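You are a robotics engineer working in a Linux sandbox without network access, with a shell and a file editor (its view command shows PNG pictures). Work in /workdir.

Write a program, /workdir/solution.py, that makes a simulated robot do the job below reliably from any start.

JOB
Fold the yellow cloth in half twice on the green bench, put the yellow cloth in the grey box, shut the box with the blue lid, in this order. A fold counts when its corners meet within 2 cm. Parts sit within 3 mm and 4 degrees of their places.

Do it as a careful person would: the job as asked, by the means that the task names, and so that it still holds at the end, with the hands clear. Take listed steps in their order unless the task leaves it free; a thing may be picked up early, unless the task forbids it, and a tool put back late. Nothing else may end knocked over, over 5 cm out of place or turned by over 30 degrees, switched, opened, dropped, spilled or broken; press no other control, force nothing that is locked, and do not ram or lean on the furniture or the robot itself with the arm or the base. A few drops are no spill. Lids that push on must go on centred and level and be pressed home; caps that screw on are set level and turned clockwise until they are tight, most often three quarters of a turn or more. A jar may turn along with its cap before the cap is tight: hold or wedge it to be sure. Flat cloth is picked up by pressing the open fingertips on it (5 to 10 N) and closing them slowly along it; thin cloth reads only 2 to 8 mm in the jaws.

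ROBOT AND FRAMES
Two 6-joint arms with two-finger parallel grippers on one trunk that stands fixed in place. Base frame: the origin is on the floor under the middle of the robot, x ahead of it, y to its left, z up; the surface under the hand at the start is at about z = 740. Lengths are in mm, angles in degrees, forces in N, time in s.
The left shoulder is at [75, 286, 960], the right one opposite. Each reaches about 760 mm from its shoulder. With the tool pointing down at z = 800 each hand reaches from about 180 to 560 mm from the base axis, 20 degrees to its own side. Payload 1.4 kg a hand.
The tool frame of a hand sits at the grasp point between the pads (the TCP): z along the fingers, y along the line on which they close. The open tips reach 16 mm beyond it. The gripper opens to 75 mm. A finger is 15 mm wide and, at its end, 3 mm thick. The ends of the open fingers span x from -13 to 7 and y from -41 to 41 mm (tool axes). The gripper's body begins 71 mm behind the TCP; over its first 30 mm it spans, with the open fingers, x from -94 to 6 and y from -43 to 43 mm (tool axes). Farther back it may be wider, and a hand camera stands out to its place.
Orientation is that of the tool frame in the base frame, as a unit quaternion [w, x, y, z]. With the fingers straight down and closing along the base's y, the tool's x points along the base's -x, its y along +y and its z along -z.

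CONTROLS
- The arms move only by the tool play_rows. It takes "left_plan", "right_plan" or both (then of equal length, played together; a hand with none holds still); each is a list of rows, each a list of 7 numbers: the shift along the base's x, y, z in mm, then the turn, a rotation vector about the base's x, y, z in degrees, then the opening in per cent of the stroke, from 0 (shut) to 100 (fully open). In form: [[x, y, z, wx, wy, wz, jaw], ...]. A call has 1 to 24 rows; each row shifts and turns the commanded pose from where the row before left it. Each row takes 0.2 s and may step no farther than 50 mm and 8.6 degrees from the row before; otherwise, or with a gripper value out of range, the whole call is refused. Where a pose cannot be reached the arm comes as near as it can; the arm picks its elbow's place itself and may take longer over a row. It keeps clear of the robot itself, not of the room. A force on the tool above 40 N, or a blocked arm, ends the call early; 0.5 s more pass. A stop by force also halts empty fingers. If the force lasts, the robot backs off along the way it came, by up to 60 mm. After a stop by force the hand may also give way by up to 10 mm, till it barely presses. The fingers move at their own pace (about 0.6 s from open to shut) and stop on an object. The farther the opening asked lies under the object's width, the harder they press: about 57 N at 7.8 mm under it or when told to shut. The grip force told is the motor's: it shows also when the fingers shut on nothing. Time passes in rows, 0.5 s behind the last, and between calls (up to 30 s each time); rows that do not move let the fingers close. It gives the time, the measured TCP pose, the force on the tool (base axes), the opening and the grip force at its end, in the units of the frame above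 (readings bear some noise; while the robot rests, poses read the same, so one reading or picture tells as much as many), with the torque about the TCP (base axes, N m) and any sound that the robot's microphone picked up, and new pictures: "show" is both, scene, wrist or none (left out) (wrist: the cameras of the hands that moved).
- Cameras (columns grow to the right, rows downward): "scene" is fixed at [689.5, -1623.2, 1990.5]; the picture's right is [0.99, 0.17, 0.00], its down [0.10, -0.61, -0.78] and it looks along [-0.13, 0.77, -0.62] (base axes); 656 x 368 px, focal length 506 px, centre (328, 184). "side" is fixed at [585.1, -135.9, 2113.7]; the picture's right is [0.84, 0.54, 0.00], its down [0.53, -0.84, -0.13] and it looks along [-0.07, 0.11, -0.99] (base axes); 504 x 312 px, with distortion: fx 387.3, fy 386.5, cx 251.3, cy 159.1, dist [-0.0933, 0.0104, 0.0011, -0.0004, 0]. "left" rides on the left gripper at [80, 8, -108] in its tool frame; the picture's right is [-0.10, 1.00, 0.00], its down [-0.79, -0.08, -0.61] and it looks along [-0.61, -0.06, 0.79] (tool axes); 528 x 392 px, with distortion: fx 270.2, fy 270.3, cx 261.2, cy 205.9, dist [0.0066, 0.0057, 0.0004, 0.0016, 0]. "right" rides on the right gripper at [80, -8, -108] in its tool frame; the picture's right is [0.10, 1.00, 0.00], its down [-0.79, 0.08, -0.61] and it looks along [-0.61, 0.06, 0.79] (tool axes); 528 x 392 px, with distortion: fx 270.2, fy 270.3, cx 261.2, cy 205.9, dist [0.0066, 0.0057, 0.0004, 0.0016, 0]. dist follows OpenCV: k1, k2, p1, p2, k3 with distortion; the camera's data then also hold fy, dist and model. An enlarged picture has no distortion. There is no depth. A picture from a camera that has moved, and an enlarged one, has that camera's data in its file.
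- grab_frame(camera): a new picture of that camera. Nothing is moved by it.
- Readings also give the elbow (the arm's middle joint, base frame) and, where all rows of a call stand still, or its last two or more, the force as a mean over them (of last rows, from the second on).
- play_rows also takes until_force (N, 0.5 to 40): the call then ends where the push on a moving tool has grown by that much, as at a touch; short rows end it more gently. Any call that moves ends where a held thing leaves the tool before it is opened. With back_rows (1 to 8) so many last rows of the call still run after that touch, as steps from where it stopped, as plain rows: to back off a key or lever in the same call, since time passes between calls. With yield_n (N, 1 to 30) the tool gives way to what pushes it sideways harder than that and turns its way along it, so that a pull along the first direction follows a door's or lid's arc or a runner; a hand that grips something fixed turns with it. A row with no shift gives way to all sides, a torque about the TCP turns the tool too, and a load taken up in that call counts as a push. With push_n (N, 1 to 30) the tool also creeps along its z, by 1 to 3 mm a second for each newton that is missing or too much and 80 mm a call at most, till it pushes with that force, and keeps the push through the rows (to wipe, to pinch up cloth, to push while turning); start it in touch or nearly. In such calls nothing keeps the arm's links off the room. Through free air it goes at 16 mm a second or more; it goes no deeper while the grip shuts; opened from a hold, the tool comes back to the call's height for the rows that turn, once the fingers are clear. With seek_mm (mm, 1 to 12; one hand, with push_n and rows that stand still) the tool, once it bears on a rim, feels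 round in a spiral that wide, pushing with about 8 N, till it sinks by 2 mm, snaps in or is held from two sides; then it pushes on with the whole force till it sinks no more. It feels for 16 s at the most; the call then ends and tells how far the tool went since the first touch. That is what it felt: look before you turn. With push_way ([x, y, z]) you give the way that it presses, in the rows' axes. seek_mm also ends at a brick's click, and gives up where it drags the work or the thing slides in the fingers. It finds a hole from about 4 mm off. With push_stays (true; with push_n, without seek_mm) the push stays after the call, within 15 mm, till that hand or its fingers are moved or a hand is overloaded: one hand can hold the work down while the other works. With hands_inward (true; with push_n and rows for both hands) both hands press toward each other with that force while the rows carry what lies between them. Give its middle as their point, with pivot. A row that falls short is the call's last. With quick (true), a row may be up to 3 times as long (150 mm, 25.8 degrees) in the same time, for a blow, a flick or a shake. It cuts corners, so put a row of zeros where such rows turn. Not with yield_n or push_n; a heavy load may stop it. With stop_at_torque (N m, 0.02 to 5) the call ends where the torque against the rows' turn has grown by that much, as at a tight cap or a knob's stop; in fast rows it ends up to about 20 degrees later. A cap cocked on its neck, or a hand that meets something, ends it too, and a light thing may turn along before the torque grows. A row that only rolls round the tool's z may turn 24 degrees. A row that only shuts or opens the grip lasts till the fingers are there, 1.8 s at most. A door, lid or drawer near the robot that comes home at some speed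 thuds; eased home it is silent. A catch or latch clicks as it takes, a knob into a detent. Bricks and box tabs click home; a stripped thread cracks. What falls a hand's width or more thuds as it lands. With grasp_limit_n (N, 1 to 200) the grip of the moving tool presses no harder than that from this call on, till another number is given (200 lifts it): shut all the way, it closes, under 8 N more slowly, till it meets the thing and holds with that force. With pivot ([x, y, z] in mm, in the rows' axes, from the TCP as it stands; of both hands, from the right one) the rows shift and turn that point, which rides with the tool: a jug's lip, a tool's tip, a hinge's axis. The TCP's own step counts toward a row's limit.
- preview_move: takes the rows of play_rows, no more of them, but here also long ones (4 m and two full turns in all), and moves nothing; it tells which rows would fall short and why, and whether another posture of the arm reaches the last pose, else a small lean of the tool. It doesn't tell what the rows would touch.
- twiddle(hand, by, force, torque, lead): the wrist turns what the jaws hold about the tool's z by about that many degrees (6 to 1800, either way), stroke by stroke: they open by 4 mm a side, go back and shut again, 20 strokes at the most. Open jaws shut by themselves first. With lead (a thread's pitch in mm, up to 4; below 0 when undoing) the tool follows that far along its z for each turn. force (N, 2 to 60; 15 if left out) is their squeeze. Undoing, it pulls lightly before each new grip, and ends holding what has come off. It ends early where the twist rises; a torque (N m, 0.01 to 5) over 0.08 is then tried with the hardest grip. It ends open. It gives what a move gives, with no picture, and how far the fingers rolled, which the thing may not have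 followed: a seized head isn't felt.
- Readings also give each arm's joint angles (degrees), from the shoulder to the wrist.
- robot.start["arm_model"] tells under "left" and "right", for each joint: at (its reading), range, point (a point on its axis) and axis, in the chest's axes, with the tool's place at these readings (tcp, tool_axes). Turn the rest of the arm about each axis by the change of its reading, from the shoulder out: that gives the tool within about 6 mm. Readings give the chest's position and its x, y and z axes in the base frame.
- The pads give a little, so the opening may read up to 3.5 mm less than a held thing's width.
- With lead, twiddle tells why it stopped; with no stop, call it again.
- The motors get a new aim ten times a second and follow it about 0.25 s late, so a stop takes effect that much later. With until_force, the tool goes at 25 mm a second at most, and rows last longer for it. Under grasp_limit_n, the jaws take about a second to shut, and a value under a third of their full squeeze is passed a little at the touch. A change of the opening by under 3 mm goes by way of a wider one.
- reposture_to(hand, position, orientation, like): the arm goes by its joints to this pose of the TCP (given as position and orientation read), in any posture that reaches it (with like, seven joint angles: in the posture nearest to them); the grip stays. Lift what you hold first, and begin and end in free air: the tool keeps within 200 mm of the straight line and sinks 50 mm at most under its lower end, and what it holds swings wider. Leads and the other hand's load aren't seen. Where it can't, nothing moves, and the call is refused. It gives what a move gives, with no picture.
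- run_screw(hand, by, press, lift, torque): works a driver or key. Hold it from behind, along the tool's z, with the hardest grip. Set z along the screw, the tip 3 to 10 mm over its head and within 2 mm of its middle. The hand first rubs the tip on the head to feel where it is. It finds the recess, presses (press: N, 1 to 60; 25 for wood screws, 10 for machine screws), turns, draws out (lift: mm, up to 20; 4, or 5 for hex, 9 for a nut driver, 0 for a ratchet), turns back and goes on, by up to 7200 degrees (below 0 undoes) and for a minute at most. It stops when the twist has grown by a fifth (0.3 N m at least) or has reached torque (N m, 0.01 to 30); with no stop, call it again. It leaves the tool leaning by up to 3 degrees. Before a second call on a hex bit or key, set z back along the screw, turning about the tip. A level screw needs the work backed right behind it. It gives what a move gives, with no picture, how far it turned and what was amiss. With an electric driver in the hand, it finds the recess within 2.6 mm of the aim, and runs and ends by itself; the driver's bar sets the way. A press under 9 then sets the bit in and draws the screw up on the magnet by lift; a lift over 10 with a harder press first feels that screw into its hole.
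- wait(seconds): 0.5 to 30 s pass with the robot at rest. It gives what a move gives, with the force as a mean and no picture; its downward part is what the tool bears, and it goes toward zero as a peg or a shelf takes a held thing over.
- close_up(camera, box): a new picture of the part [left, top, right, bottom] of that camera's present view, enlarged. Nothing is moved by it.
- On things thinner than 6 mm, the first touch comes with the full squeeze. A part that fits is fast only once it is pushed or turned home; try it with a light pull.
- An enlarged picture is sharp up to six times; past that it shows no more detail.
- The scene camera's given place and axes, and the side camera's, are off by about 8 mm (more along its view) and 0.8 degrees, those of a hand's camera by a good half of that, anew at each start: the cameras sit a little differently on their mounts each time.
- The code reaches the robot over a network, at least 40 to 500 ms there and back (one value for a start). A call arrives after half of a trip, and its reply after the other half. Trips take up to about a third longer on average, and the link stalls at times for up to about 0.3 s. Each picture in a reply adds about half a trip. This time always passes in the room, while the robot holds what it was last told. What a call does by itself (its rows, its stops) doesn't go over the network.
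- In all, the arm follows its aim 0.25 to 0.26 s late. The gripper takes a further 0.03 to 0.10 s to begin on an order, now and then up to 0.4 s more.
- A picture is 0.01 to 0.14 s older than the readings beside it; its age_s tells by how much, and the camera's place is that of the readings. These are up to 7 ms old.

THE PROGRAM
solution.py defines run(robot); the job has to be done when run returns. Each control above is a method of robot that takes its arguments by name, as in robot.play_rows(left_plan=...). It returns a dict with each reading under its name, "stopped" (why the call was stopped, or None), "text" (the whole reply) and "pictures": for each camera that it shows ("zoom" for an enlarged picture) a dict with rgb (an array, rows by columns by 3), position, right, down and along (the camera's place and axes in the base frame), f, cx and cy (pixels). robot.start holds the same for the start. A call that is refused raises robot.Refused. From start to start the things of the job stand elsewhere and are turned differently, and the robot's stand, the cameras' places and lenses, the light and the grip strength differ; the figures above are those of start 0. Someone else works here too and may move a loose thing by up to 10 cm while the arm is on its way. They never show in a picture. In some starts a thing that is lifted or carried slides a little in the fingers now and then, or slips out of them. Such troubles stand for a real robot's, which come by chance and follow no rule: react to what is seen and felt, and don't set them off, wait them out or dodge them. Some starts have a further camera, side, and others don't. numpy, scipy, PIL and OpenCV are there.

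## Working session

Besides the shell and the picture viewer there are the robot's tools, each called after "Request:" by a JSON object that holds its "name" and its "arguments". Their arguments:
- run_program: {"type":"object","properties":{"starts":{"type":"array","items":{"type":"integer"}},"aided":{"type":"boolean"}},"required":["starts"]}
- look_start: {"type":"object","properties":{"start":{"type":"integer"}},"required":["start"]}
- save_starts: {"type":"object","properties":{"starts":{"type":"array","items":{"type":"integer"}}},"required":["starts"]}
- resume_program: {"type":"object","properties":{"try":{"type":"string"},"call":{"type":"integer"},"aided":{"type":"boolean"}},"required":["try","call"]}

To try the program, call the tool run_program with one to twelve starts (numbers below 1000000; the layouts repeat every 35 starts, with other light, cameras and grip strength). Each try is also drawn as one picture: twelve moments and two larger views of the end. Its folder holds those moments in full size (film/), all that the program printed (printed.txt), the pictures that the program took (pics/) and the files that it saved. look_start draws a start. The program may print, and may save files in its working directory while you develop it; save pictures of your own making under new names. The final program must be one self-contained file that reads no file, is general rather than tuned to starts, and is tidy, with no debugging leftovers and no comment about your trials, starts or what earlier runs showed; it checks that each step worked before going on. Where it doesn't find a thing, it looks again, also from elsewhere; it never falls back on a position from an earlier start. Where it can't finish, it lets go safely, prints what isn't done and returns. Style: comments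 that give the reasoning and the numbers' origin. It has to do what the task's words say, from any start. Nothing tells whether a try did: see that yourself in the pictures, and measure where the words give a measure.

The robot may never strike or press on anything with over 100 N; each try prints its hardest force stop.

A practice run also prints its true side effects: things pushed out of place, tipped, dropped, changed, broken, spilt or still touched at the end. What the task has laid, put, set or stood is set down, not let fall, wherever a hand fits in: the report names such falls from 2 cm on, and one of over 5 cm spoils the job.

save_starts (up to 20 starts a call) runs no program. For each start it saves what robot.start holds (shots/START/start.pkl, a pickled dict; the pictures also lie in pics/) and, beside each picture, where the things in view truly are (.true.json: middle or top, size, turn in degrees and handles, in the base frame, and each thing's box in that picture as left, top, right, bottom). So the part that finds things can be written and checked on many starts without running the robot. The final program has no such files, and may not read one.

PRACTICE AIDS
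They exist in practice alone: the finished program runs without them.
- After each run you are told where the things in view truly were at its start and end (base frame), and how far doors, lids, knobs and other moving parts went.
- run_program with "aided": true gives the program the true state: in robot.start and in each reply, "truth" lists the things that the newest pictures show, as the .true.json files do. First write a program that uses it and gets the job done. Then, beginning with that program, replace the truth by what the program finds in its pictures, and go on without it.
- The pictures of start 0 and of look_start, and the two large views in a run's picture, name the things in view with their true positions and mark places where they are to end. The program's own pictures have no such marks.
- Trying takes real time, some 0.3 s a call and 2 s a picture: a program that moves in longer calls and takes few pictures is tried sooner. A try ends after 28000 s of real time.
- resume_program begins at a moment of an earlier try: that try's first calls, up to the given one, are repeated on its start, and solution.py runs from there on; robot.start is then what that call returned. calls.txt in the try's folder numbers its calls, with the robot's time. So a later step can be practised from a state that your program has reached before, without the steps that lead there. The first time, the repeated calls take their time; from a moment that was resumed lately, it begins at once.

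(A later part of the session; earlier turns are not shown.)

```bash
cd /workdir; sed -n 322,412p src/a_base.py; cat src/b_job.py
```

```text
        distance = np.hypot(off, (along - within) * length)
        closer = distance < nearest
        nearest[closer], miss[closer], normals[closer] = distance[closer], np.copysign(distance, off)[closer], normal
    return miss, normals


def find_cloth(views, bench):
    """Rough corners, anticlockwise, from a vote of all views on a grid over the bench."""
    votes = 0
    for view in views:
        pixels = view.pixels(GRID + UP * bench)
        votes = votes + view.at(view.yellow, pixels).astype(int) - view.at(view.green, pixels)
    labels, count = ndimage.label(ndimage.binary_opening(votes.reshape(GRID.shape[:2]) > 0, iterations=2))
    if count == 0:
        return None
    cells = GRID[labels == 1 + np.bincount(labels.ravel())[1:].argmax()][:, :2]
    corners = cv2.boxPoints(cv2.minAreaRect(cells.astype(np.float32))).astype(float)
    corners = corners[np.argsort([bearing(c) for c in corners - corners.mean(axis=0)])]
    return np.c_[corners, np.full(4, bench)]


class Sheet:
    """The outline of the cloth as it lies: four corners, anticlockwise, and four wavy edges."""

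    def __init__(self, corners, bows):
        self.corners, self.bows = corners, bows
        self.middle = corners.mean(axis=0)
        self.edges = np.roll(corners, -1, axis=0) - corners
        self.lengths = np.linalg.norm(self.edges, axis=1)
        self.normals = np.cross(self.edges, UP) / self.lengths[:, None]

    def facing(self, way):
        return int(np.argmax(self.normals @ way))

    def on_edge(self, k, share=0.5):
        bow = self.bows[k] @ np.sin(np.pi * share * (1 + np.arange(EDGE_TERMS)))
        return self.corners[k] + share * self.edges[k] + bow * self.normals[k]


def trace_sheet(views, bench, thickness, guess=None):
    corners = find_cloth(views, bench) if guess is None else guess
    if corners is None:
        return None
    points, weights = [], []
    for view in views:
        seen = view.on_level(view.cloth_border(4), bench + 2)
        sight = seen - view.place
        normals = outline_miss(seen[:, :2], corners[:, :2], np.zeros((4, EDGE_TERMS)))[1]
        slope = (sight[:, :2] * normals).sum(axis=1) / -sight[:, 2]
        hidden = thickness * np.maximum(slope, 0)
        points.append(seen[:, :2] - normals * hidden[:, None] / 2)
        weights.append(1 / np.hypot(np.linalg.norm(sight, axis=1) / 250 * np.hypot(1, slope), hidden / 2))
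    points, weights = np.vstack(points), np.concatenate(weights)
    near = np.abs(outline_miss(points, corners[:, :2], np.zeros((4, EDGE_TERMS)))[0]) < 45
    points, weights = points[near], weights[near]

    def miss(x):
        return outline_miss(points, x[:8].reshape(4, 2), x[8:].reshape(4, -1))[0] * weights

    x = fit([(miss, np.arange(8 + 4 * EDGE_TERMS))], np.r_[corners[:, :2].ravel(), np.zeros(4 * EDGE_TERMS)],
            np.r_[np.full(8, 10.0), np.tile(4.0 / (1 + np.arange(EDGE_TERMS)), 4)], [20, 10, 6, 4, 3, 3])
    sheet = Sheet(np.c_[x[:8].reshape(4, 2), np.full(4, bench)], x[8:].reshape(4, -1))
    sheet.points = points
    return sheet


def calibrate(arms, views, corners, bench, bench_sigma=3.0):
    shape = 9 + 4 * EDGE_TERMS
    mean = [np.r_[corners[:, :2].ravel(), bench, np.zeros(4 * EDGE_TERMS)]]
    sigma = [np.r_[np.full(8, 50.0), bench_sigma, np.tile(10.0 / (1 + np.arange(EDGE_TERMS)), 4)]]
    own, blocks, edges = {}, [], []
    for arm in arms:
        own[arm] = sum(map(len, mean)) + np.arange(len(ERROR_MEAN))
        mean.append(ERROR_MEAN)
        sigma.append(ERROR_SIGMA)

    def edge_block(view, rays, moments):
        cameras = {}

        def miss(x):
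            key = x[shape:].tobytes()
            if key not in cameras:
                cameras[key] = view.arm.camera(view.angles, x[shape:-6], moments, x[-6:])
            place, axes = cameras[key]
            ways = rays @ axes.T
            depth = (x[8] + 1.5 - place[2]) / np.minimum(ways[:, 2], -0.05)
            off, normals = outline_miss(place[:2] + ways[:, :2] * depth[:, None],
                                        x[:8].reshape(4, 2), x[9:shape].reshape(4, -1))
            slant = np.abs(ways[:, 2]) / np.hypot(ways[:, 2], (ways[:, :2] * normals).sum(axis=1))
            return off * slant * view.focal / depth / 0.7
        return miss

# (forward, outward, distance, yaw, tilt, ahead)
SURVEY = [(0, 120, 380, -10, 0, 18), (0, 120, 330, -95, 0, 20), (60, 130, 260, 45, -10, 15),
          (40, 90, 230, -25, 20, 31), (-90, 160, 260, -50, 0, 15)]
SEARCH = [(400, 150), (600, 150), (400, 400), (600, 400)]


def view_from(rig, goals):
    goals = {arm: goal for arm, goal in goals.items() if goal is not None}
    if goals:
        rig.travel(goals, STROKE)
        rig.hold(list(goals), [STROKE])
    return [rig.look(arm) for arm in goals]


def search(rig, finder):
    """Looks all over the bench till the finder gives something."""
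    views = rig.look_fixed()
    for x, y in SEARCH:
        found = finder(views)
        if found is not None:
            return found
        views += view_from(rig, {arm: viewpoint(arm, np.array([x, arm.side * y, rig.bench]), 400, 0) for arm in rig.arms})
    return finder(views)


def note_slabs(rig, views, least):
    rig.chart(views)
    for slab in (BOX, LID):
        rig.places[slab.name] = spot_slab(views, slab, rig.bench + slab.top, least) or rig.places[slab.name]


def survey(rig):
    for _ in range(3):
        corners = search(rig, lambda views: find_cloth(views, rig.bench))
        if corners is None:
            raise Trouble("the cloth is not to be seen")
        views = []
        for forward, outward, distance, yaw, tilt, ahead in SURVEY:
            views += view_from(rig, {arm: viewpoint(arm, corners.mean(axis=0) + [forward, arm.side * outward, 0],
                                                    distance, arm.side * yaw, tilt, ahead) for arm in rig.arms})
        corners = find_cloth(views, rig.bench)
        if corners is None:
            continue
        sheet, agreed = calibrate(rig.arms, views, corners, rig.bench)
        if agreed:
            rig.bench = sheet.middle[2]
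            for view in views:
                view.place, view.axes = view.arm.camera(view.angles)
            note_slabs(rig, views, 0.25)
            rig.places["cloth"], rig.size = sheet.middle, sheet.lengths.mean()
            return sheet
        for arm in rig.arms:
            arm.errors = ERROR_MEAN.copy()
    raise Trouble("the pictures of the cloth do not agree")


def inspect(rig):
    for _ in range(3):
        middle = rig.places["cloth"]
        views = view_from(rig, {arm: viewpoint(arm, middle + [0, arm.side * 120, 0], 350, -65 * arm.side, ahead=19) for arm in rig.arms})
        note_slabs(rig, views, 0.45)
        sheet = trace_sheet(views, rig.bench, 10.0)
        if sheet is None:
            corners = search(rig, lambda views: find_cloth(views, rig.bench))
            if corners is None:
                break
            rig.places["cloth"] = corners.mean(axis=0)
            continue
        rig.places["cloth"] = sheet.middle
        note("inspect", np.round(sheet.corners[:, :2]).tolist(), sheet.lengths); draw(rig, views, sheet, "inspect")  #D
        if np.linalg.norm(sheet.middle - middle) < 50:
            return sheet
    raise Trouble("the cloth is not to be seen")


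def locate(rig, slab, arm, height=None):
    """The box or lid as one hand's camera sees it from above."""
    height = rig.bench + slab.top if height is None else height
    for _ in range(4):
        guess = rig.places[slab.name] or search(rig, lambda views: spot_slab(views, slab, height))
        if guess is None:
            break
        views = view_from(rig, {arm: viewpoint(arm, guess[0], 310, 0, -10, 21)})
        for view in views: keep(view.rgb, "locate")  #D
        pose = rig.places[slab.name] = spot_slab(views, slab, height) if views else None
        if pose is not None and np.linalg.norm(pose[0] - guess[0]) < 40:
            pose, sides = trace_slab(views, slab, pose, [10, 10, 1.5, 0.2, 0.2, 5])
            if sides >= 3:
                rig.chart(views)
                rig.places[slab.name] = pose
                return pose, views[0]
    raise Trouble(f"the {slab.name} is not to be seen")


def lies_still(views, sheet):
    points = np.array([sheet.on_edge(k, share) - 9 * sheet.normals[k] + 2 * UP for k in range(4) for share in np.linspace(0.1, 0.9, 9)])
    return sum(view.at(view.green, view.pixels(points)).sum() for view in views) < 3


def extent(view, start, way):
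    """How far the cloth reaches from a point along a way, or None where its end is hidden."""
    steps = np.arange(40, 200, 1.0)
    pixels = view.pixels(start + np.outer(steps, way))
    yellow, green = view.at(view.yellow, pixels), view.at(view.green, pixels)
    if not yellow.any():
        return None
    last = np.nonzero(yellow)[0].max()
    return steps[last] if green[last:last + 12].any() else None


def edge_shift(view, point, inward, half, height):
    """How far inward of a point the cloth's outline passes, or None where it is not seen there."""
    seen = view.on_level(view.cloth_border(1), point[2] + height) - point
    seen = seen[(np.abs(seen @ np.cross(UP, inward)) < half) & (np.abs(seen @ inward) < 16)]
    return np.median(seen @ inward) if len(seen) >= 8 else None
```

```bash
cd /workdir; cat src/c_cloth.py
```

```text
def pair(rig, middle, angle, span, tilts, lean=0.0):
    across = heading(angle + 90)
    return {arm: (middle + arm.side * span / 2 * across, turn(-lean * across) @ hand_axes(angle - 90 * arm.side, tilt))
            for arm, tilt in zip(rig.arms, tilts)}


def in_reach(poses, spare):
    return all(arm.reaches(tip + 8 * UP + spare * way, rot, 4.0)
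               for arm, (tip, rot) in poses.items() for way in (unit((tip - arm.base) * [1, 1, 0]), -AHEAD))


def pinch(rig, grips, opening):
    """Shuts the pressing fingers slowly; where they stall on the way, presses less and shuts them again."""
    for lift in (0, 2):
        if lift:
            note("stalled", [arm.width for arm in grips])  #D
            rig.move([shifted(grips, lift * UP)], 40)
        rig.hold(list(grips), list(np.linspace(opening, 0, 2 + int(opening / 6))[1:]) + [0, 0])
        opening = max(arm.width for arm in grips)
        if opening < 14:
            break
    for arm in grips:
        arm.trim = np.zeros(6)


def part(rig, poses):
    """Takes the hands up and away from each other."""
    rig.move([raised({arm: (tip + 40 * rot[:, 0] * [1, 1, 0], rot) for arm, (tip, rot) in poses.items()}, 70)], 70)


def unpinch(rig, grips, opening, force):
    rig.press(grips, force)
    rig.hold(list(grips), list(np.linspace(0, opening + 8, 8)[1:]) + [opening + 8])
    rig.move([grips, raised(grips, 30)], 70)
    part(rig, shifted(grips, 30 * UP))


def carry(rig, stations, speed):
    rig.move([eased(poses) for poses in stations], speed)
    show(rig, "carry", list(stations[0]), stations[-1])  #D
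    if min(arm.width for arm in stations[0]) < EMPTY:
        raise Trouble("the cloth slipped out of the fingers")


def sheet_line(sheet):
    left = sheet.facing(heading(90))
    ends = [sheet.on_edge(k) - 12 * sheet.normals[k] for k in (left, (left + 2) % 4)]
    line = ends[0] - ends[1]
    return (ends[0] + ends[1]) / 2 + UP, bearing(line) - 90, np.linalg.norm(line)


def sheet_tilts(rig, middle, angle, span, spare):
    return next((np.array(tilts, float) for tilts in ((15, 15), (24, 15), (15, 24), (24, 24))
                 if in_reach(pair(rig, middle, angle, span, tilts), spare)), None)


def draw_near(rig, sheet):
    """Pulls the cloth by its near edge to where both hands reach the fold line."""
    room, (middle, angle, span) = rig.room(), sheet_line(sheet)
    rim = np.array([sheet.on_edge(k, share) for k in range(4) for share in np.linspace(0, 1, 7)])
    shifts = [np.array([x, y, 0.0]) for x in range(-250, 10, 10) for y in range(-150, 160, 10)]
    shifts.sort(key=lambda shift: math.hypot(shift[0], 2 * shift[1]) + 5 * max(0, 15 - room(rim + shift).min()))
    shift = next((shift for shift in shifts if sheet_tilts(rig, middle + shift, angle, span, 20) is not None), None)
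    if shift is None:
        raise Trouble("the cloth cannot be brought within reach")
    note("draw near", shift)  #D
    near = sheet.facing(-AHEAD)
    poses = {arm: (sheet.on_edge(near, 0.5 - 0.37 * arm.side) - 15 * sheet.normals[near] + UP, hand_axes(0, 25)) for arm in rig.arms}
    rig.travel(raised(poses, 80), 25)
    rig.move([raised(poses, 7)], 70)
    rig.press(poses, 5)
    rig.follow({arm: [arm.order(tip + t * shift, rot, -5 * UP) for t in np.linspace(0.2, 1, 5)] for arm, (tip, rot) in poses.items()}, 50)
    poses = shifted(poses, shift)
    rig.move([poses, raised(poses, 80)], 70)
    rig.places["cloth"] = sheet.middle + shift


def strip_laying(rig, site, angle, span):
    way, across, drop, drag = heading(angle), heading(angle + 90), rig.size / 2 - 3, P["drag1"]
    end, path = site + way * (drop - rig.size / 4), []
    for back, high, aside, slope, lean in (
            (drop + drag + 10, drop + 15, P["sa"] + P["sb"], P["slope1"], 0), (drop + drag - 5, drop - 8, P["sb"], P["slope1"], 6),
            (drag + 20, 30, 0, 0, 10), (drag, 20, 0, 0, 10), (0, 16, 0, 0, 10)):
        poses = pair(rig, end - back * way + high * UP + aside * across, angle, span, (10, 10), -lean)
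        path.append({arm: (tip - UP * arm.side * slope / 2, turn(UP * toe) @ rot) for (arm, (tip, rot)), toe in zip(poses.items(), P["toes"])})
    return path


def strip_site(rig):
    room, size, sites = rig.room(), rig.size, []
    for angle in (-40, -45, -50):
        way, across = heading(angle), heading(angle + 90)
        rim = np.array([a * way + b * across for a in (-size / 4 - P["drag1"], -size / 4, 0, size / 4)
                        for b in np.linspace(-size / 2, size / 2, 9)])
        for x in range(380, 510, 10):
            for y in range(-100, 110, 10):
                site = np.array([x, y, rig.bench])
                grips = pair(rig, site + UP, angle + 90, size / 2 - 15, (P["near"], P["far"]))
                if rig.gap(hull([grips], STROKE)) > 15 and in_reach(grips, 12):
                    cost = (1.5 * max(0, 12 - room(site + rim[9:]).min()) + 2 * max(0, 12 - rig.gap(site + rim))
                            + 0.5 * abs(abs(angle) - 45) + 0.1 * math.hypot(x - 410, y - 10))
                    sites.append((cost, site, angle))
    plans = []
    for cost, site, angle in sorted(sites, key=lambda choice: choice[0]):
        path = strip_laying(rig, site, angle, size - 16)
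        path.append(shifted(path[-1], 30 * heading(angle) - 10 * UP))
        strain = max(arm.ease(*pose)[1] for poses in path[::5] for arm, pose in poses.items())
        if strain < np.inf:
            plans.append((cost + 0.5 * strain, site, angle, path))
        if len(plans) == 60:
            break
    for cost, site, angle, path in sorted(plans, key=lambda plan: plan[0]):
        path = [eased(poses) for poses in path]
        if rig.gap(hull(path, 30)) > 12 and rig.allows(path):
            note("strip site", cost, site, angle)  #D
            return site, angle
    raise Trouble("there is no room to lay the cloth")


def reaches_from(rig, arm, inward, way):
    start = arm.tip() * [1, 1, 0] + UP * (rig.bench + 2) + inward
    view = rig.look(arm)
    return [extent(view, start, sign * way) for sign in (-1, 1)]


def fold_sheet(rig, sheet):
    middle, angle, span = sheet_line(sheet)
    tilts, opening = sheet_tilts(rig, middle, angle, span, 4), P["open1"]
    if tilts is None:
        draw_near(rig, sheet)
        return
    rig.travel(raised(pair(rig, middle, angle, span + 40, tilts), 100), opening)
    site, final = strip_site(rig)
    views = [rig.look(arm) for arm in rig.arms]
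    if not lies_still(views, sheet):
        raise Trouble("the cloth has been moved")
    sheet = trace_sheet(views, rig.bench, 1.5, sheet.corners)
    middle, angle, span = sheet_line(sheet)
    grips = pair(rig, middle, angle, span, tilts)
    grips = {arm: (tip + off * heading(angle), rot) for (arm, (tip, rot)), off in zip(grips.items(), P["offs"])}
    rig.move([raised(grips, 60), shifted(grips, 7 * UP)], 80)
    rig.settle(shifted(grips, 7 * UP))
    if not lies_still([rig.look(arm) for arm in rig.arms], sheet):
        raise Trouble("the cloth has been moved")
    rig.press(grips, 7)
    pinch(rig, grips, opening)
    flaps = [length for arm in rig.arms for length in reaches_from(rig, arm, -14 * arm.side * heading(angle + 90), heading(angle))]
    note("extent", flaps, [arm.width for arm in rig.arms])  #D
    if not all(EMPTY < arm.width < 10 for arm in rig.arms):
        unpinch(rig, grips, opening, 7)
        raise Trouble("the fingers did not get the cloth")
    rig.move([grips], 80)
    span += 8
    path = strip_laying(rig, site, final, span)
    over = np.mean([tip for tip, _ in path[0].values()], axis=0)
    top = over[2] - middle[2]
    carry(rig, [pair(rig, middle + high * UP, angle, span, tilts) for high in (15, 60, 100, top)], 70)
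    start = middle + top * UP
    carry(rig, [pair(rig, start + t * (over - start) + 35 * math.sin(math.pi * t) ** 0.5 * UP, angle + t * (final - angle),
                     span, tilts + t * (10 - tilts)) for t in (0.15, 0.5, 0.85)] + [path[0]], 90)
    rig.places["cloth"] = site
    carry(rig, path[1:], 50)
    way, jaws = heading(final), [5, 10, 16, 24, 30]
    track = [eased(shifted(path[-1], way * jaw / 2)) for jaw in jaws]
    rig.play({arm: [arm.order(*poses[arm]) for poses in track] for arm in rig.arms}, jaws)
    end = shifted(path[-1], way * (15 + P["push"]) - P["down"] * UP)
    rig.move([eased(end), raised(end, 22), raised(end, 70)], 60)


def packet_laying(rig, site, span):
    drop, drag = rig.size / 2 - 32, P["drag"]
    end, path = site - AHEAD * (drop - rig.size / 4), []
    for back, high, aside, lean, slope in (
            (drop + drag + 10, drop + 12, P["diag"], 22, 0), (drop + drag - 30, drop - 14, P["diag"], 26, P["slope"]),
            (drag - 5, 34, 0, 45, P["slope"]), (drag - 30, 22, 0, 45, 0), (0, 16, 0, 45, 0)):
        poses = pair(rig, end + [back, aside, high], P["twist"] * (high > 50), span - P["slack"], (P["ct"], P["ct"]), lean)
        path.append({arm: (tip - UP * arm.side * slope / 2, turn(UP * toe) @ rot) for (arm, (tip, rot)), toe in zip(poses.items(), P["toes2"])})
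    return path


def packet_site(rig):
    room, box, quarter = rig.room(), rig.places["box"], rig.size / 4
    rim = np.array([[a, b, 0] for a in (-quarter, 0, quarter, quarter + P["drag"]) for b in (-quarter, 0, quarter + 10)])
    wanted = np.array([np.clip(box[0][0], 440, 460), max(-30, box[0][1] + BOX.half + quarter + 150), rig.bench])
    sites = [wanted + [x, y, 0] for x in range(-30, 40, 10) for y in range(-40, 70, 10)]
    sites.sort(key=lambda site: 3 * max(0, 20 - room(site + rim).min()) + np.linalg.norm(site - wanted))
    for site in sites[:30]:
        path = [eased(poses) for poses in packet_laying(rig, site, 2 * quarter - 30)]
        if rig.gap(hull(path, 30)) > 10 and rig.allows(path):
            note("packet site", site, site - wanted)  #D
            return site
    raise Trouble("there is no room to lay the cloth")


def strip_ends(rig, strip):
    """The middles of the strip's open edge (left hand) and of its spine (right hand), and the way between them."""
    near = strip.facing(heading(135))
    out = unit(strip.normals[near] - strip.normals[near - 2])
    centre = (strip.on_edge((near + 1) % 4) + strip.on_edge((near + 3) % 4)) / 2
    return {arm: centre + out * ((strip.on_edge(k % 4) - centre) @ out) for arm, k in zip(rig.arms, (near, near + 2))}, out


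def strip_grips(rig, ends, insets, high, tilts=(30, 12)):
    edge, spine = ends.values()
    out = unit(edge - spine)
    a, b = edge - insets[0] * out, spine + insets[1] * out
    return eased(pair(rig, (a + b) / 2 + high * UP + P["along"] * np.cross(out, UP), bearing(out) - 90, (a - b) @ out, tilts))


def pinch_strip(rig, ends, out):
    left, right = ends
    near = strip_grips(rig, ends, (-6, -4), 26)
    rig.move([near], 80)
    rig.settle(near, 2)
    for arm, inward in zip(ends, (-out, out)):
        shift = edge_shift(rig.look(arm), ends[arm], inward, 40, 1)
        note("edge again", arm.name, shift)  #D
        if shift is None:
            raise Trouble("the cloth has been moved")
        ends[arm] = ends[arm] + shift * inward
    insets = P["i"], P["si"]
    grips = strip_grips(rig, ends, insets, 1)
    rig.move([shifted(grips, 9 * UP)], 60)
    rig.settle(shifted(grips, 9 * UP))
    rig.press({left: grips[left]}, P["f"])
    rig.press({right: grips[right]}, P["force"])
    pinch(rig, {right: grips[right]}, STROKE)
    span = np.linalg.norm(grips[left][0] - grips[right][0])
    slack = span - math.sqrt(span ** 2 - (STROKE / 2) ** 2 - P["h"] ** 2)
    rig.move([{right: strip_grips(rig, ends, (0, P["si"] + inward), high, (30, tilt))[right]}
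              for inward, high, tilt in ((3, 1, 14), (slack, P["h"], 24))], 40)
    tz(rig, left, ends[left] + 8 * UP, 50)  #D
    pinch(rig, {left: grips[left]}, STROKE)
    tz(rig, left, left.tip() + 15 * out, 50); note("yaws", [round(wrap(bearing(grips[a][1][:, 1]) - bearing(out) - 90, 180), 1) for a in rig.arms], round(bearing(out)))  #D
    flaps = [length for length in reaches_from(rig, left, -30 * out, np.cross(out, UP)) if length is not None]
    note("extents", flaps, left.width, right.width)  #D
    if not (2.4 < left.width < 14 and 1.5 < right.width < 14 and max(flaps, default=0) < rig.size / 2 - 14):
        unpinch(rig, grips, STROKE, P["force"])
        raise Trouble("the fingers did not get both layers")
    rig.move([{left: grips[left]}], 40)
    return grips


def fold_strip(rig, strip):
    if rig.places["box"] is None:
        locate(rig, BOX, rig.right)
    ends, out = strip_ends(rig, strip)
    rig.travel(strip_grips(rig, ends, (-10, -10), 70), STROKE)
    site = packet_site(rig)
    a, b = (tip for tip, _ in pinch_strip(rig, ends, out).values())
    middle, angle, span = (a + b) / 2, bearing(out) - 90, np.linalg.norm(a - b)
    path = packet_laying(rig, site, span)
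    over = np.mean([tip for tip, _ in path[0].values()], axis=0)
    top = over[2] - middle[2]
    carry(rig, [pair(rig, middle + high * UP, angle, span, tilts) for high, tilts in ((30, (P["pt"][0], P["ct"])), (60, (P["ct"], P["ct"])), (100, (P["ct"], P["ct"])), (top, (P["ct"], P["ct"])))], 70)
    start = middle + top * UP
    carry(rig, [pair(rig, start + t * (over - start) + 25 * math.sin(math.pi * t) ** 0.5 * UP, (1 - t) * angle, span, (P["ct"], P["ct"]), t * 22)
                for t in (0.15, 0.5, 0.85)] + [path[0]], 90)
    rig.places["cloth"] = site
    carry(rig, path[1:], 50)
    rig.hold(rig.arms, [5, 10, 16, 16])
    backs, jaws = (5, 12, 20, 28, 36, 44, 50, 50), (18, 22, 28, 36, 44, 52, 56, 56)
    track = [eased({arm: (tip - back * rot[:, 2], rot) for arm, (tip, rot) in eased(path[-1]).items()}) for back in backs]
    rig.play({arm: [arm.order(*poses[arm]) for poses in track] for arm in rig.arms}, jaws)
    part(rig, track[-1])


def folds(rig, sheet):
    """How often the cloth is halved, by the lengths of its outline."""
    sides = sorted((sheet.lengths[:2] + sheet.lengths[2:]) / 2 / rig.size)
    if not all(0.4 < side < 0.6 or side > 0.85 for side in sides):
        raise Trouble("the cloth lies crumpled")
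    return sum(side < 0.6 for side in sides)


def fold(rig):
    sheet = survey(rig) if rig.size is None else inspect(rig)
    count = folds(rig, sheet)
    stage(rig, count, sheet)  #D
    if count < 2:
        (fold_sheet, fold_strip)[count](rig, sheet)
    return count == 2


def loose_corner(view, corner, way):
    """Where the outermost of the two loose edges meet."""
    seen = view.on_level(view.cloth_border(1), corner[2] + 2) - corner
    seen = seen[np.linalg.norm(seen, axis=1) < 50]
    if len(seen) < 40:
        raise Trouble("the cloth has been moved")
    return corner + sum(np.percentile(seen @ side, 97) * side for side in (heading(way - 45), heading(way + 45)))


def find_grip(rig, packet):
    arm = rig.right
    k = int(np.argmax((packet.corners - packet.middle) @ heading(45)))
    way = bearing(packet.normals[k] + packet.normals[k - 1])
    above = {arm: (packet.corners[k] - P["depth"] * heading(way) + 35 * UP, hand_axes(way, 8))}
    rig.travel({**raised(above, 35), rig.left: rig.home(rig.left)}, STROKE)
    rig.move([eased(above)], 70)
    rig.settle(eased(above), 2)
    corner = loose_corner(rig.look(arm), packet.corners[k], way)
    note("corner", way, corner - packet.corners[k], arm.ease(above[arm][0] - 35 * UP, above[arm][1])[1])  #D
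    return corner - P["depth"] * heading(way), way


def gather(rig, grip, way):
    """Sweeps the corner's layers together from both sides, farther in each time till all four are held."""
    arm = rig.right
    grips = eased({arm: (grip, hand_axes(way, 8))})
    rig.move([shifted(grips, 35 * UP), shifted(grips, 9 * UP)], 60, STROKE)
    rig.settle(shifted(grips, 9 * UP))
    for step in P["steps"]:
        if step:
            rig.hold([arm], [15, 30, 45, 60, STROKE, STROKE])
            grips = shifted(grips, -step * heading(way))
            rig.move([shifted(grips, 2 * UP)], 30)
            rig.settle(shifted(grips, 2 * UP))
        rig.press(grips, 6)
        ez(rig, arm)  #D
        rig.hold([arm], list(np.linspace(STROKE, 0, 20)[1:]) + [0, 0])
        arm.trim = np.zeros(6)
        rig.move([grips], 60)
        note("gather", arm.width)  #D
        if arm.width > P["all4"]:
            break
    return grips


def square_up(rig, packet):
    arm = rig.right
    grip, way = find_grip(rig, packet)
    grips = gather(rig, grip, way)
    rig.hold([arm], [8, 16, 24, 32, 40, 40])
    rig.move([raised(grips, 40), raised(grips, 80)], 60)
    return grips[arm][0], way


def pack(rig, grip, way):
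    arm, box = rig.right, rig.places["box"]
    grip = gather(rig, grip, way)[arm][0]
    final = -45 + wrap(bearing(box[1][:, 0]), 90)
    middle = box[0] * [1, 1, 0] + rig.bench * UP
    path = [{arm: (middle + along * heading(final) + high * UP, hand_axes(final, 18 if high > 100 else 22))} for along, high in (
        (-200, 170), (-172, 110), (-135, 72), (-60, P["cross"]), (20, P["cross"] - 10), (P["end"] - 27, 25), (P["end"], 12))]
    rise = [grip + up * UP - 0.3 * min(up, 160) * heading(way) for up in (15, 110, 170)]
    over = path[0][arm][0]
    carry(rig, [{arm: (place, hand_axes(way, tilt))} for place, tilt in zip(rise, (8, 18, 18))], 70)
    carry(rig, [{arm: (rise[-1] + t * (over - rise[-1]), hand_axes(way + t * (final - way), 18))} for t in (0.25, 0.5, 0.75, 1)], 90)
    carry(rig, path[1:4], 50)
    carry(rig, path[4:], 50)
    rig.hold([arm], [8, 14, 20, 26, 32, 32])
    rig.move([raised(path[-1], 40), raised(path[-1], 80)], 60)


def tuck(rig, box, over):
    """Draws cloth that lies over the rim in, with a fingertip on the cloth inside."""
    arm = rig.right
    side = box[1] @ np.r_[np.clip(over[:2], -52, 52), 0]
    start = {arm: ((box[0] + side) * [1, 1, 0] + UP * (rig.bench + 10), hand_axes(0, 15))}
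    end = shifted(start, -30 * unit(side))
    rig.travel(raised(start, 90), 0)
    rig.move([eased(start)], 50)
    rig.follow({arm: [arm.order(*eased(poses)[arm], -4 * UP) for poses in (start, end)]}, 30)
    rig.move([raised(end, 10), raised(end, 90)], 60)


def stow(rig):
    box, view = locate(rig, BOX, rig.right)
    rows, columns = np.nonzero(ndimage.binary_opening(view.yellow, iterations=2))
    seen = (view.on_level(np.c_[columns, rows], box[0][2]) - box[0]) @ box[1]
    out = np.abs(seen[:, :2]).max(axis=1) - BOX.half
    note("in box", (out < -3).sum(), ((out > -3) & (out < 40)).sum(), out[out < 40].max() if (out < 40).any() else None)  #D
    if (out < -3).sum() < 2000:
        packet = inspect(rig)
        grip, way = square_up(rig, packet)
        stage(rig, 3, (grip, way))  #D
        pack(rig, grip, way)
        stage(rig, 4, None)  #D
        return False
    over = seen[(out > -3) & (out < 40)]
    if len(over) > 15:
        tuck(rig, box, over.mean(axis=0))
    return len(over) <= 15
```

```bash
cd /workdir; cat src/d_lid.py; cat dev/e.py; cat dev/wrap.py; cat dev/x.sh; cat dev/l.sh
```

```text
def knob_grip(lid, yaw, tilt):
    rot = turn(np.degrees(np.cross(UP, lid[1][:, 2]))) @ hand_axes(yaw, tilt)
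    return lid[0] + 14.5 * lid[1][:, 2] + rot @ (TIP - [-1, 0, 7]), rot


def carried(grip, lid, goal):
    """The hand pose that brings the lid, held with this grip, to the goal."""
    change = goal[1] @ lid[1].T
    return goal[0] + change @ (grip[0] - lid[0]), change @ grip[1]


def plan_lid(arm, lid, goal, aligned):
    best = np.inf, None, None
    own = wrap(bearing(lid[1][:, 0]), 90)
    for yaw in (own + np.arange(-90, 91, 90) if aligned else np.arange(-90, 91, 15)):
        for tilt in range(5, 30 if aligned else 55, 5):
            grip = knob_grip(lid, yaw, tilt)
            for quarter in range(4):
                end = goal[0], turn(UP * 90 * quarter) @ goal[1]
                twist = abs(wrap(bearing(end[1][:, 0]) - bearing(lid[1][:, 0])))
                cost = tilt + 0.1 * twist + 0.1 * abs(yaw)
                poses = grip, carried(grip, lid, end)
                if cost < best[0] and all(arm.reaches(tip + UP * high, rot, 8.0 if tilt < 35 else 4.0)
                                          for tip, rot in poses for high in (0, 65 if aligned else 35)):
                    best = cost, (yaw, tilt), end
    return best[1:]


def take_lid(rig, arm, lid, yaw, tilt):
    grip = {arm: knob_grip(lid, yaw, tilt)}
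    rig.travel(raised(grip, 90), 55)
    rig.move([shifted(grip, 35 * UP)], 70)
    lid, sides = trace_slab([rig.look(arm)], LID, lid, [5, 5, 1, 0.3, 0.3, 3])
    if sides < 2:
        raise Trouble("the lid has been moved")
    grip = {arm: knob_grip(lid, yaw, tilt)}
    rig.move([shifted(grip, 3 * UP)], 50)
    rig.settle(grip, 1.5)
    rig.hold([arm], [40, 30, 20, 10, 10])
    show(rig, "knob", [arm], grip)  #D
    if not 15 < arm.width < 35:
        raise Trouble("the fingers missed the knob")
    in_hand = (arm.tip(), arm.pose()[1]), lid
    arm.trim = np.zeros(6)
    rig.move([shifted(grip, 20 * UP)], 40)
    return lid_in_hand(rig, arm, in_hand)


def lid_in_hand(rig, arm, in_hand):
    """Where the held lid is now; gives the hand's pose and the lid's."""
    if not 15 < arm.width < 35:
        raise Trouble("the lid slipped out of the fingers")
    hand = arm.tip(), arm.pose()[1]
    view = rig.look(arm)
    keep(view.rgb, "held"); note("expect", carried(in_hand[1], in_hand[0], hand)[0], arm.width)  #D
    lid, sides = trace_slab([view], LID, carried(in_hand[1], in_hand[0], hand), [3, 3, 1.5, 1, 1, 3])
    return hand, lid


def release_lid(rig, arm):
    rig.hold([arm], [28, 34, 42, 50, 50])
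    arm.trim = np.zeros(6)
    hand = {arm: (arm.tip(), arm.pose()[1])}
    rig.move([raised(hand, 40), raised(hand, 90)], 70)


def relay(rig, arm, lid):
    room = rig.room()
    rim = np.array([[a, b, 0] for a in (-1, 0, 1) for b in (-1, 0, 1)]) * LID.half
    sites = [np.array([x, y, rig.bench + LID.top]) for x in range(340, 500, 10) for y in range(-80, 90, 10)]
    site = min(sites, key=lambda site: 3 * max(0, 25 - room(site + rim).min()) + math.hypot(site[0] - 400, site[1]))
    grip, goal = plan_lid(arm, lid, (site, np.eye(3)), False)
    note("relay", site, grip)  #D
    if grip is None:
        raise Trouble("the lid is out of reach")
    hand, lid = take_lid(rig, arm, lid, *grip)
    over = np.r_[goal[0][:2], max(lid[0][2], goal[0][2] + 14)], goal[1]
    rig.places["lid"] = goal
    rig.move([{arm: carried(hand, lid, between(lid, over, t))} for t in (0.25, 0.5, 0.75, 1)], 100)
    hand, lid = lid_in_hand(rig, arm, (hand, lid))
    poses = {arm: carried(hand, lid, goal)}
    rig.move([shifted(poses, 3 * UP)], 40)
    rig.press(poses, 3)
    show(rig, "set", [arm], poses)  #D
    rig.move([poses], 40)
    release_lid(rig, arm)


def put_on(rig, lid, grip, goal):
    arm = rig.right
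    hand, lid = take_lid(rig, arm, lid, *grip)
    over = goal[0] + 16 * UP, goal[1]
    high = np.r_[lid[0][:2], max(lid[0][2], over[0][2])], lid[1]
    rig.move([{arm: carried(hand, lid, high)}], 60)
    rig.places["lid"] = goal
    rig.move([{arm: carried(hand, lid, between(high, over, t))} for t in (0.25, 0.5, 0.75, 1)], 100)
    hand, lid = lid_in_hand(rig, arm, (hand, lid))
    poses = {arm: carried(hand, lid, goal)}
    rig.move([shifted(poses, 10 * UP)], 30)
    rig.settle(shifted(poses, 10 * UP), 0.7)
    truth(rig, "above")  #D
    rig.press(poses, 5)
    show(rig, "seat", [arm], poses); truth(rig, "seat")  #D
    rig.press(poses, 12)
    show(rig, "home", [arm], poses); truth(rig, "home")  #D
    rig.move([poses], 40)
    release_lid(rig, arm)


def seat_miss(lid, box):
    """How far the lid is from its seat: sideways and in height (mm), turned and tipped (degrees)."""
    miss = lid[0] - box[0] - UP * LID.depth
    return (math.hypot(*miss[:2]), abs(miss[2]), abs(wrap(bearing(lid[1][:, 0]) - bearing(box[1][:, 0]), 90)),
            math.degrees(math.acos(min(1.0, lid[1][2, 2]))))


def shut(rig):
    guess, box = rig.places["lid"], rig.places["box"]
    arm = rig.left if guess is None or guess[0][1] > 110 else rig.right
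    rig.travel({other: rig.home(other) for other in rig.arms if other is not arm})
    lid = locate(rig, LID, arm, None if guess is None else guess[0][2])[0]
    note("seat miss", np.round(seat_miss(lid, box), 1))  #D
    if np.all(np.array(seat_miss(lid, box)) < [3, 3, 2, 1.5]):
        return True
    grip = None
    if arm is rig.right and lid[0][2] < rig.bench + LID.top + 5:
        box = locate(rig, BOX, arm)[0]
        grip, goal = plan_lid(arm, lid, (box[0] + UP * LID.depth, box[1]), True)
        note("put on", grip)  #D
    if grip is None:
        relay(rig, arm, lid)
    else:
        put_on(rig, lid, grip, goal)
    return False


def let_go(rig):
    """Sets down whatever the hands hold, opens them and takes them clear."""
    holding = [arm for arm in rig.arms if arm.width > max(EMPTY, arm.jaw + 1)]
    for arm in rig.arms:
        arm.trim = np.zeros(6)
    if holding:
        drop = max(0.0, min(arm.tip()[2] for arm in holding) - rig.bench - 12)
        rig.follow({arm: [(arm.command[0] - drop * UP, arm.command[1])] for arm in holding}, 40, until_force=15)
    for arm in rig.arms:
        rig.hold([arm], [max(arm.width, jaw) for jaw in (10, 20, 30, 40, 45, 45)])
    lift = {arm: max(0.0, rig.bench + 110 - arm.tip()[2]) * UP for arm in rig.arms}
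    rig.follow({arm: [(arm.command[0] + lift[arm] + [0, aside * arm.side, 0], arm.command[1]) for aside in (0, 50)] for arm in rig.arms}, 70)


def persist(rig, step, rounds):
    """Each round of a step looks first, and says so if it finds its work done; else it acts."""
    for _ in range(rounds):
        try:
            if step(rig):
                return True
        except (Trouble, rig.robot.Refused) as trouble:
            print(f"{step.__name__}: {trouble}")
            note("TROUBLE", step.__name__, trouble)  #D
            let_go(rig)
    return False


def run(robot):
    rig = Rig(robot)
    setup(rig)  #D
    steps = [(fold, 12, "fold the cloth in half twice"), (stow, 6, "put the cloth in the box"), (shut, 10, "shut the box")]
    while steps and persist(rig, *steps[0][:2]):
        steps.pop(0)
    rig.travel({arm: rig.home(arm) for arm in rig.arms})
    print("Not done: " + "; ".join(step[2] for step in steps) if steps else "Done.")
    note("END", len(steps))  #D
def let_go(rig): raise Done
def tz(*a,**k): pass
D.update(pt=(30,12),ct=24,depth=22,gt=5,gx=-46,gy=-56,over=22,inset=75,sf=3,sopen=60,nudge=0,w0=46,shove=26,tforce=4,side=3,troll=4,tway=12,ta=10)
def packet_pic(rig,s,all=True):
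    C=max(s.corners,key=lambda p:p@[1,1,0])-[10,10,0]; homes(rig)
    if all: whole(rig,s.middle)
    ev_add(dotted(over_tile(rig,C,AHEAD,heading(90),30,.2)))
def corner_outline(rig,corner,way,back):
    arm=rig.right
    above = {arm: (corner - back + 35 * UP, hand_axes(way, 8))}
    rig.travel({**raised(above, 35), rig.left: rig.home(rig.left)}, STROKE)
    rig.move([eased(above)], 70)
    rig.settle(eased(above), 2)
    view=rig.look(arm)
    seen = view.on_level(view.cloth_border(1), corner[2] + 3)
    return seen[np.linalg.norm(seen-corner, axis=1) < 80]-3*UP
def even_up(rig, packet):
    arm = rig.right
    k = int(np.argmax((packet.corners - packet.middle) @ heading(45)))
    way = bearing(packet.normals[k] + packet.normals[k - 1]) - 45 + P['tway']
    left=heading(way+90)
    seen=corner_outline(rig,packet.corners[k],way,25*heading(way)+15*left)
    reach=seen@heading(way+55); top=seen[reach>np.percentile(reach,99)].mean(0)
    w0=P['w0']; pin=top-P['ta']*heading(way)-(w0-3)*left+1.5*UP
    rot=arm.ease(pin+w0/2*left,turn(-P['troll']*heading(way))@hand_axes(way,8))[0]
    at=lambda jaw:{arm:(pin+jaw/2*left,rot)}
    rig.move([shifted(at(w0),20*UP),shifted(at(w0),9*UP)],60,w0); rig.settle(shifted(at(w0),9*UP))
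    rig.press(at(w0),P['tforce'])
    jaws=list(np.linspace(w0,w0-3-P['shove'],8)[1:]); jaws+=jaws[-1:]*2
    rig.play({arm:[arm.order(*at(j)[arm],-P['tforce']*UP-P['side']*left) for j in jaws]},jaws)
    arm.trim=np.zeros(6); here={arm:(arm.tip(),rot)}
    rig.move([shifted(here,6*UP),raised(here,40)],40)
D.update(edge='S',pw=50,pforce=5,comb=100,ptilt=15,wall=55,plow=4)
def edge_pose(arm,pin,inward,yaw,jaw,high=0):
    roll=math.degrees(math.asin(P['plow']/max(jaw,28)))
    return {arm:(pin-jaw/2*inward+high*UP,turn(roll*np.cross(inward,UP))@hand_axes(yaw,P['ptilt']))}
D.update(share=.5,top=165,rdrag=30,pout=6,sym=0)
def take(rig, packet):
    arm = rig.right; w=P['pw']
    k=packet.facing(heading(-90)); inward=unit(packet.normals[k-2]-packet.normals[k])
    yaw=bearing(inward)-90; point=packet.on_edge(k,P['share'])
    pin=point+(w-P['pout'])*inward+2*UP
    at=lambda jaw,high=0: eased(edge_pose(arm,pin-P['sym']*(w-jaw)/2*inward,inward,yaw,jaw,high))
    rig.travel({**at(w,70), rig.left: rig.home(rig.left)}, w)
    rig.move([at(w,30)],60); rig.settle(at(w,30),2)
    shift=edge_shift(rig.look(arm),point,inward,25,2); note('edge again',shift)
    pin=pin+(shift or 0)*inward
    rig.move([at(w,12)],60); rig.settle(at(w,12))
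    rig.press(at(w),P['pforce'])
    jaws=list(np.linspace(w,0,2+w//5)[1:])+[0,0]
    rig.play({arm:[arm.order(*at(max(j,8))[arm],-P['pforce']*UP+2*inward) for j in jaws]},jaws)
    note('gather',arm.width,arm.tip()-pin); arm.trim=np.zeros(6)
    grip=at(8)[arm][0]; rig.move([at(8)],60)
    return grip,yaw,inward
def lay(rig,grip,yaw,inward,end,final,stations):
    arm=rig.right; way=heading(final-90); T=P['ptilt']
    pose=lambda place,y:{arm:(place,hand_axes(y,T))}
    path=[pose(end-back*way+high*UP,final) for back,high in stations]
    rise=[grip+up*UP+along*inward for up,along in ((15,0),(70,10),(stations[0][1]+4,30))]
    over=path[0][arm][0]
    carry(rig,[pose(p,yaw) for p in rise],70)
    carry(rig,[pose(rise[-1]+t*(over-rise[-1]),yaw+t*(final-yaw)) for t in (.25,.5,.75,1)],80)
    carry(rig,path[1:],50)
    jaws=[10,15,20,26,32,36,36]; last=path[-1][arm][0]
    track=[eased(pose(last+(j-8)/2*way-4*UP,final)) for j in jaws]
    rig.play({arm:[arm.order(*p[arm]) for p in track]},jaws)
    rig.move([raised(track[-1],40),raised(track[-1],80)],60)
def relay_packet(rig,packet):
    grip,yaw,inward=take(rig,packet); d=P['rdrag']; end=grip*[1,1,0]+rig.bench*UP+[0,-20,0]
    lay(rig,grip,yaw,inward,end,0,((105+d,P['top']),(100+d,100),(50+d,55),(20+d/2,30),(0,14)))
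def pack(rig, packet):
    box = rig.places["box"]; grip,yaw,inward=take(rig,packet)
    final=wrap(bearing(box[1][:,0]),90); way=heading(final-90); c=P['comb']
    end=box[0]*[1,1,0]+(rig.bench+4)*UP+(97-P['wall']-(P['pw']-50)*.7)*way+(P['share']-.5)*150*heading(final)
    lay(rig,grip,yaw,inward,end,final,((190,c+20),(152,c),(95,c-22),(45,45),(15,24),(0,14)))
def zoom(rig,cam,C,mm):
    p=rig.start0['pictures'][cam]; c=View(p).pixels(C)[0]; r=mm*p['f']/np.linalg.norm(C-p['position'])
    ev_add(rig.robot.close_up(camera=cam,box=[int(c[0]-r*.8),int(c[1]-r*.8),int(c[0]+r*.8),int(c[1]+r*.8)])['pictures']['zoom']['rgb'])
def slide(rig,arm,pose,shift,force,opening):
    poses=eased({arm:pose})
    rig.travel(raised(poses,80),opening); rig.move([shifted(poses,40*UP),shifted(poses,14*UP)],60); rig.settle(shifted(poses,14*UP),1.5)
    rig.press(poses,force); start=arm.tip(); way=unit(shift); length=np.linalg.norm(shift); sent=0
    tip,rot=poses[arm]
    for _ in range(3):
        rest=length-(arm.tip()-start)@way
        if rest<2: break
        rig.follow({arm:[arm.order(tip+(sent+t*rest)*way,rot,-force*UP) for t in (.5,1)]},25); sent+=rest
        note('slide',length,(arm.tip()-start),arm.force)
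    arm.trim=np.zeros(6); here={arm:(arm.tip(),rot)}
    rig.move([shifted(here,8*UP),shifted(here,50*UP),raised(here,90)],50)
def in_box(rig):
    box,view=locate(rig,BOX,rig.right); B=box[0]-41*UP; R=turn(UP*(wrap(bearing(box[1][:,0]),90)-(0 if P['edge']=='S' else 90)))
    ev_add(rect(rig,rig.right,B,R[:,0],R[:,1],105,.5))
    rows,columns=np.nonzero(ndimage.binary_opening(view.yellow,iterations=1))
    seen=(view.on_level(np.c_[columns,rows],B[2]+4)-B)@R
    reach=seen@heading(55); top=seen[reach>np.percentile(reach,99.9)].mean(0)
    note('in box',top,np.percentile(seen,[.2,99.8],axis=0)[:,:2].T.ravel())
    return B,R,top
def corner_view(rig,B,R,C):
    a=rig.right
    rig.travel({a:viewpoint(a,C,200,15,-14,16)},75); rig.hold([a],[75]); ev_add(rect(rig,a,C,R[:,0],R[:,1],37.5,.25,3))
def stage(rig,n,s):
    if n==2:
        packet_pic(rig,s,False)
        relay_packet(rig,s); s=inspect(rig); packet_pic(rig,s)
        C=max(s.corners,key=lambda p:p@[1,1,0]); low_view(rig,rig.left,C,-110,150,75,32); homes(rig)
        locate(rig,BOX,rig.right); pack(rig,s); a=rig.right
        B,R,top=in_box(rig); corner_view(rig,B,R,B+R@(top*[1,1,0]-[12,12,0]))
        homes(rig); raise Done

_run=run
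def run(robot):
    import traceback
    try: _run(robot)
    except Done: pass
    except BaseException as e: note('TROUBLE crash',repr(e),[f'{f.name}:{f.lineno}' for f in traceback.extract_tb(e.__traceback__)][1:])
# usage: x.sh exp.py 'VAR dict'
cd /workdir; echo "VAR=$2" > dev/_p.py; cat src/a_base.py src/b_job.py src/c_cloth.py src/d_lid.py src/dbg.py dev/_p.py $1 dev/wrap.py > solution.py; python3 -m py_compile solution.py; python3 -m pyflakes solution.py 2>/dev/null | grep -v "multiple\|unused\|redefinition"; date
cd /workdir; date; n=$(ls runs | tail -1 | cut -c1-3)
for d in $(ls -dv runs/${n}_*); do echo "${d##*start}: $(grep -E "$1" $d/log.txt | grep -v 'moved. [123] ' | sed -E 's/\.0\b//g; s/array//g; s/stopped in row//; s/the commanded pose is now the measured one//' | cut -c1-${W:-150} | tr '\n' '|')"; done
```

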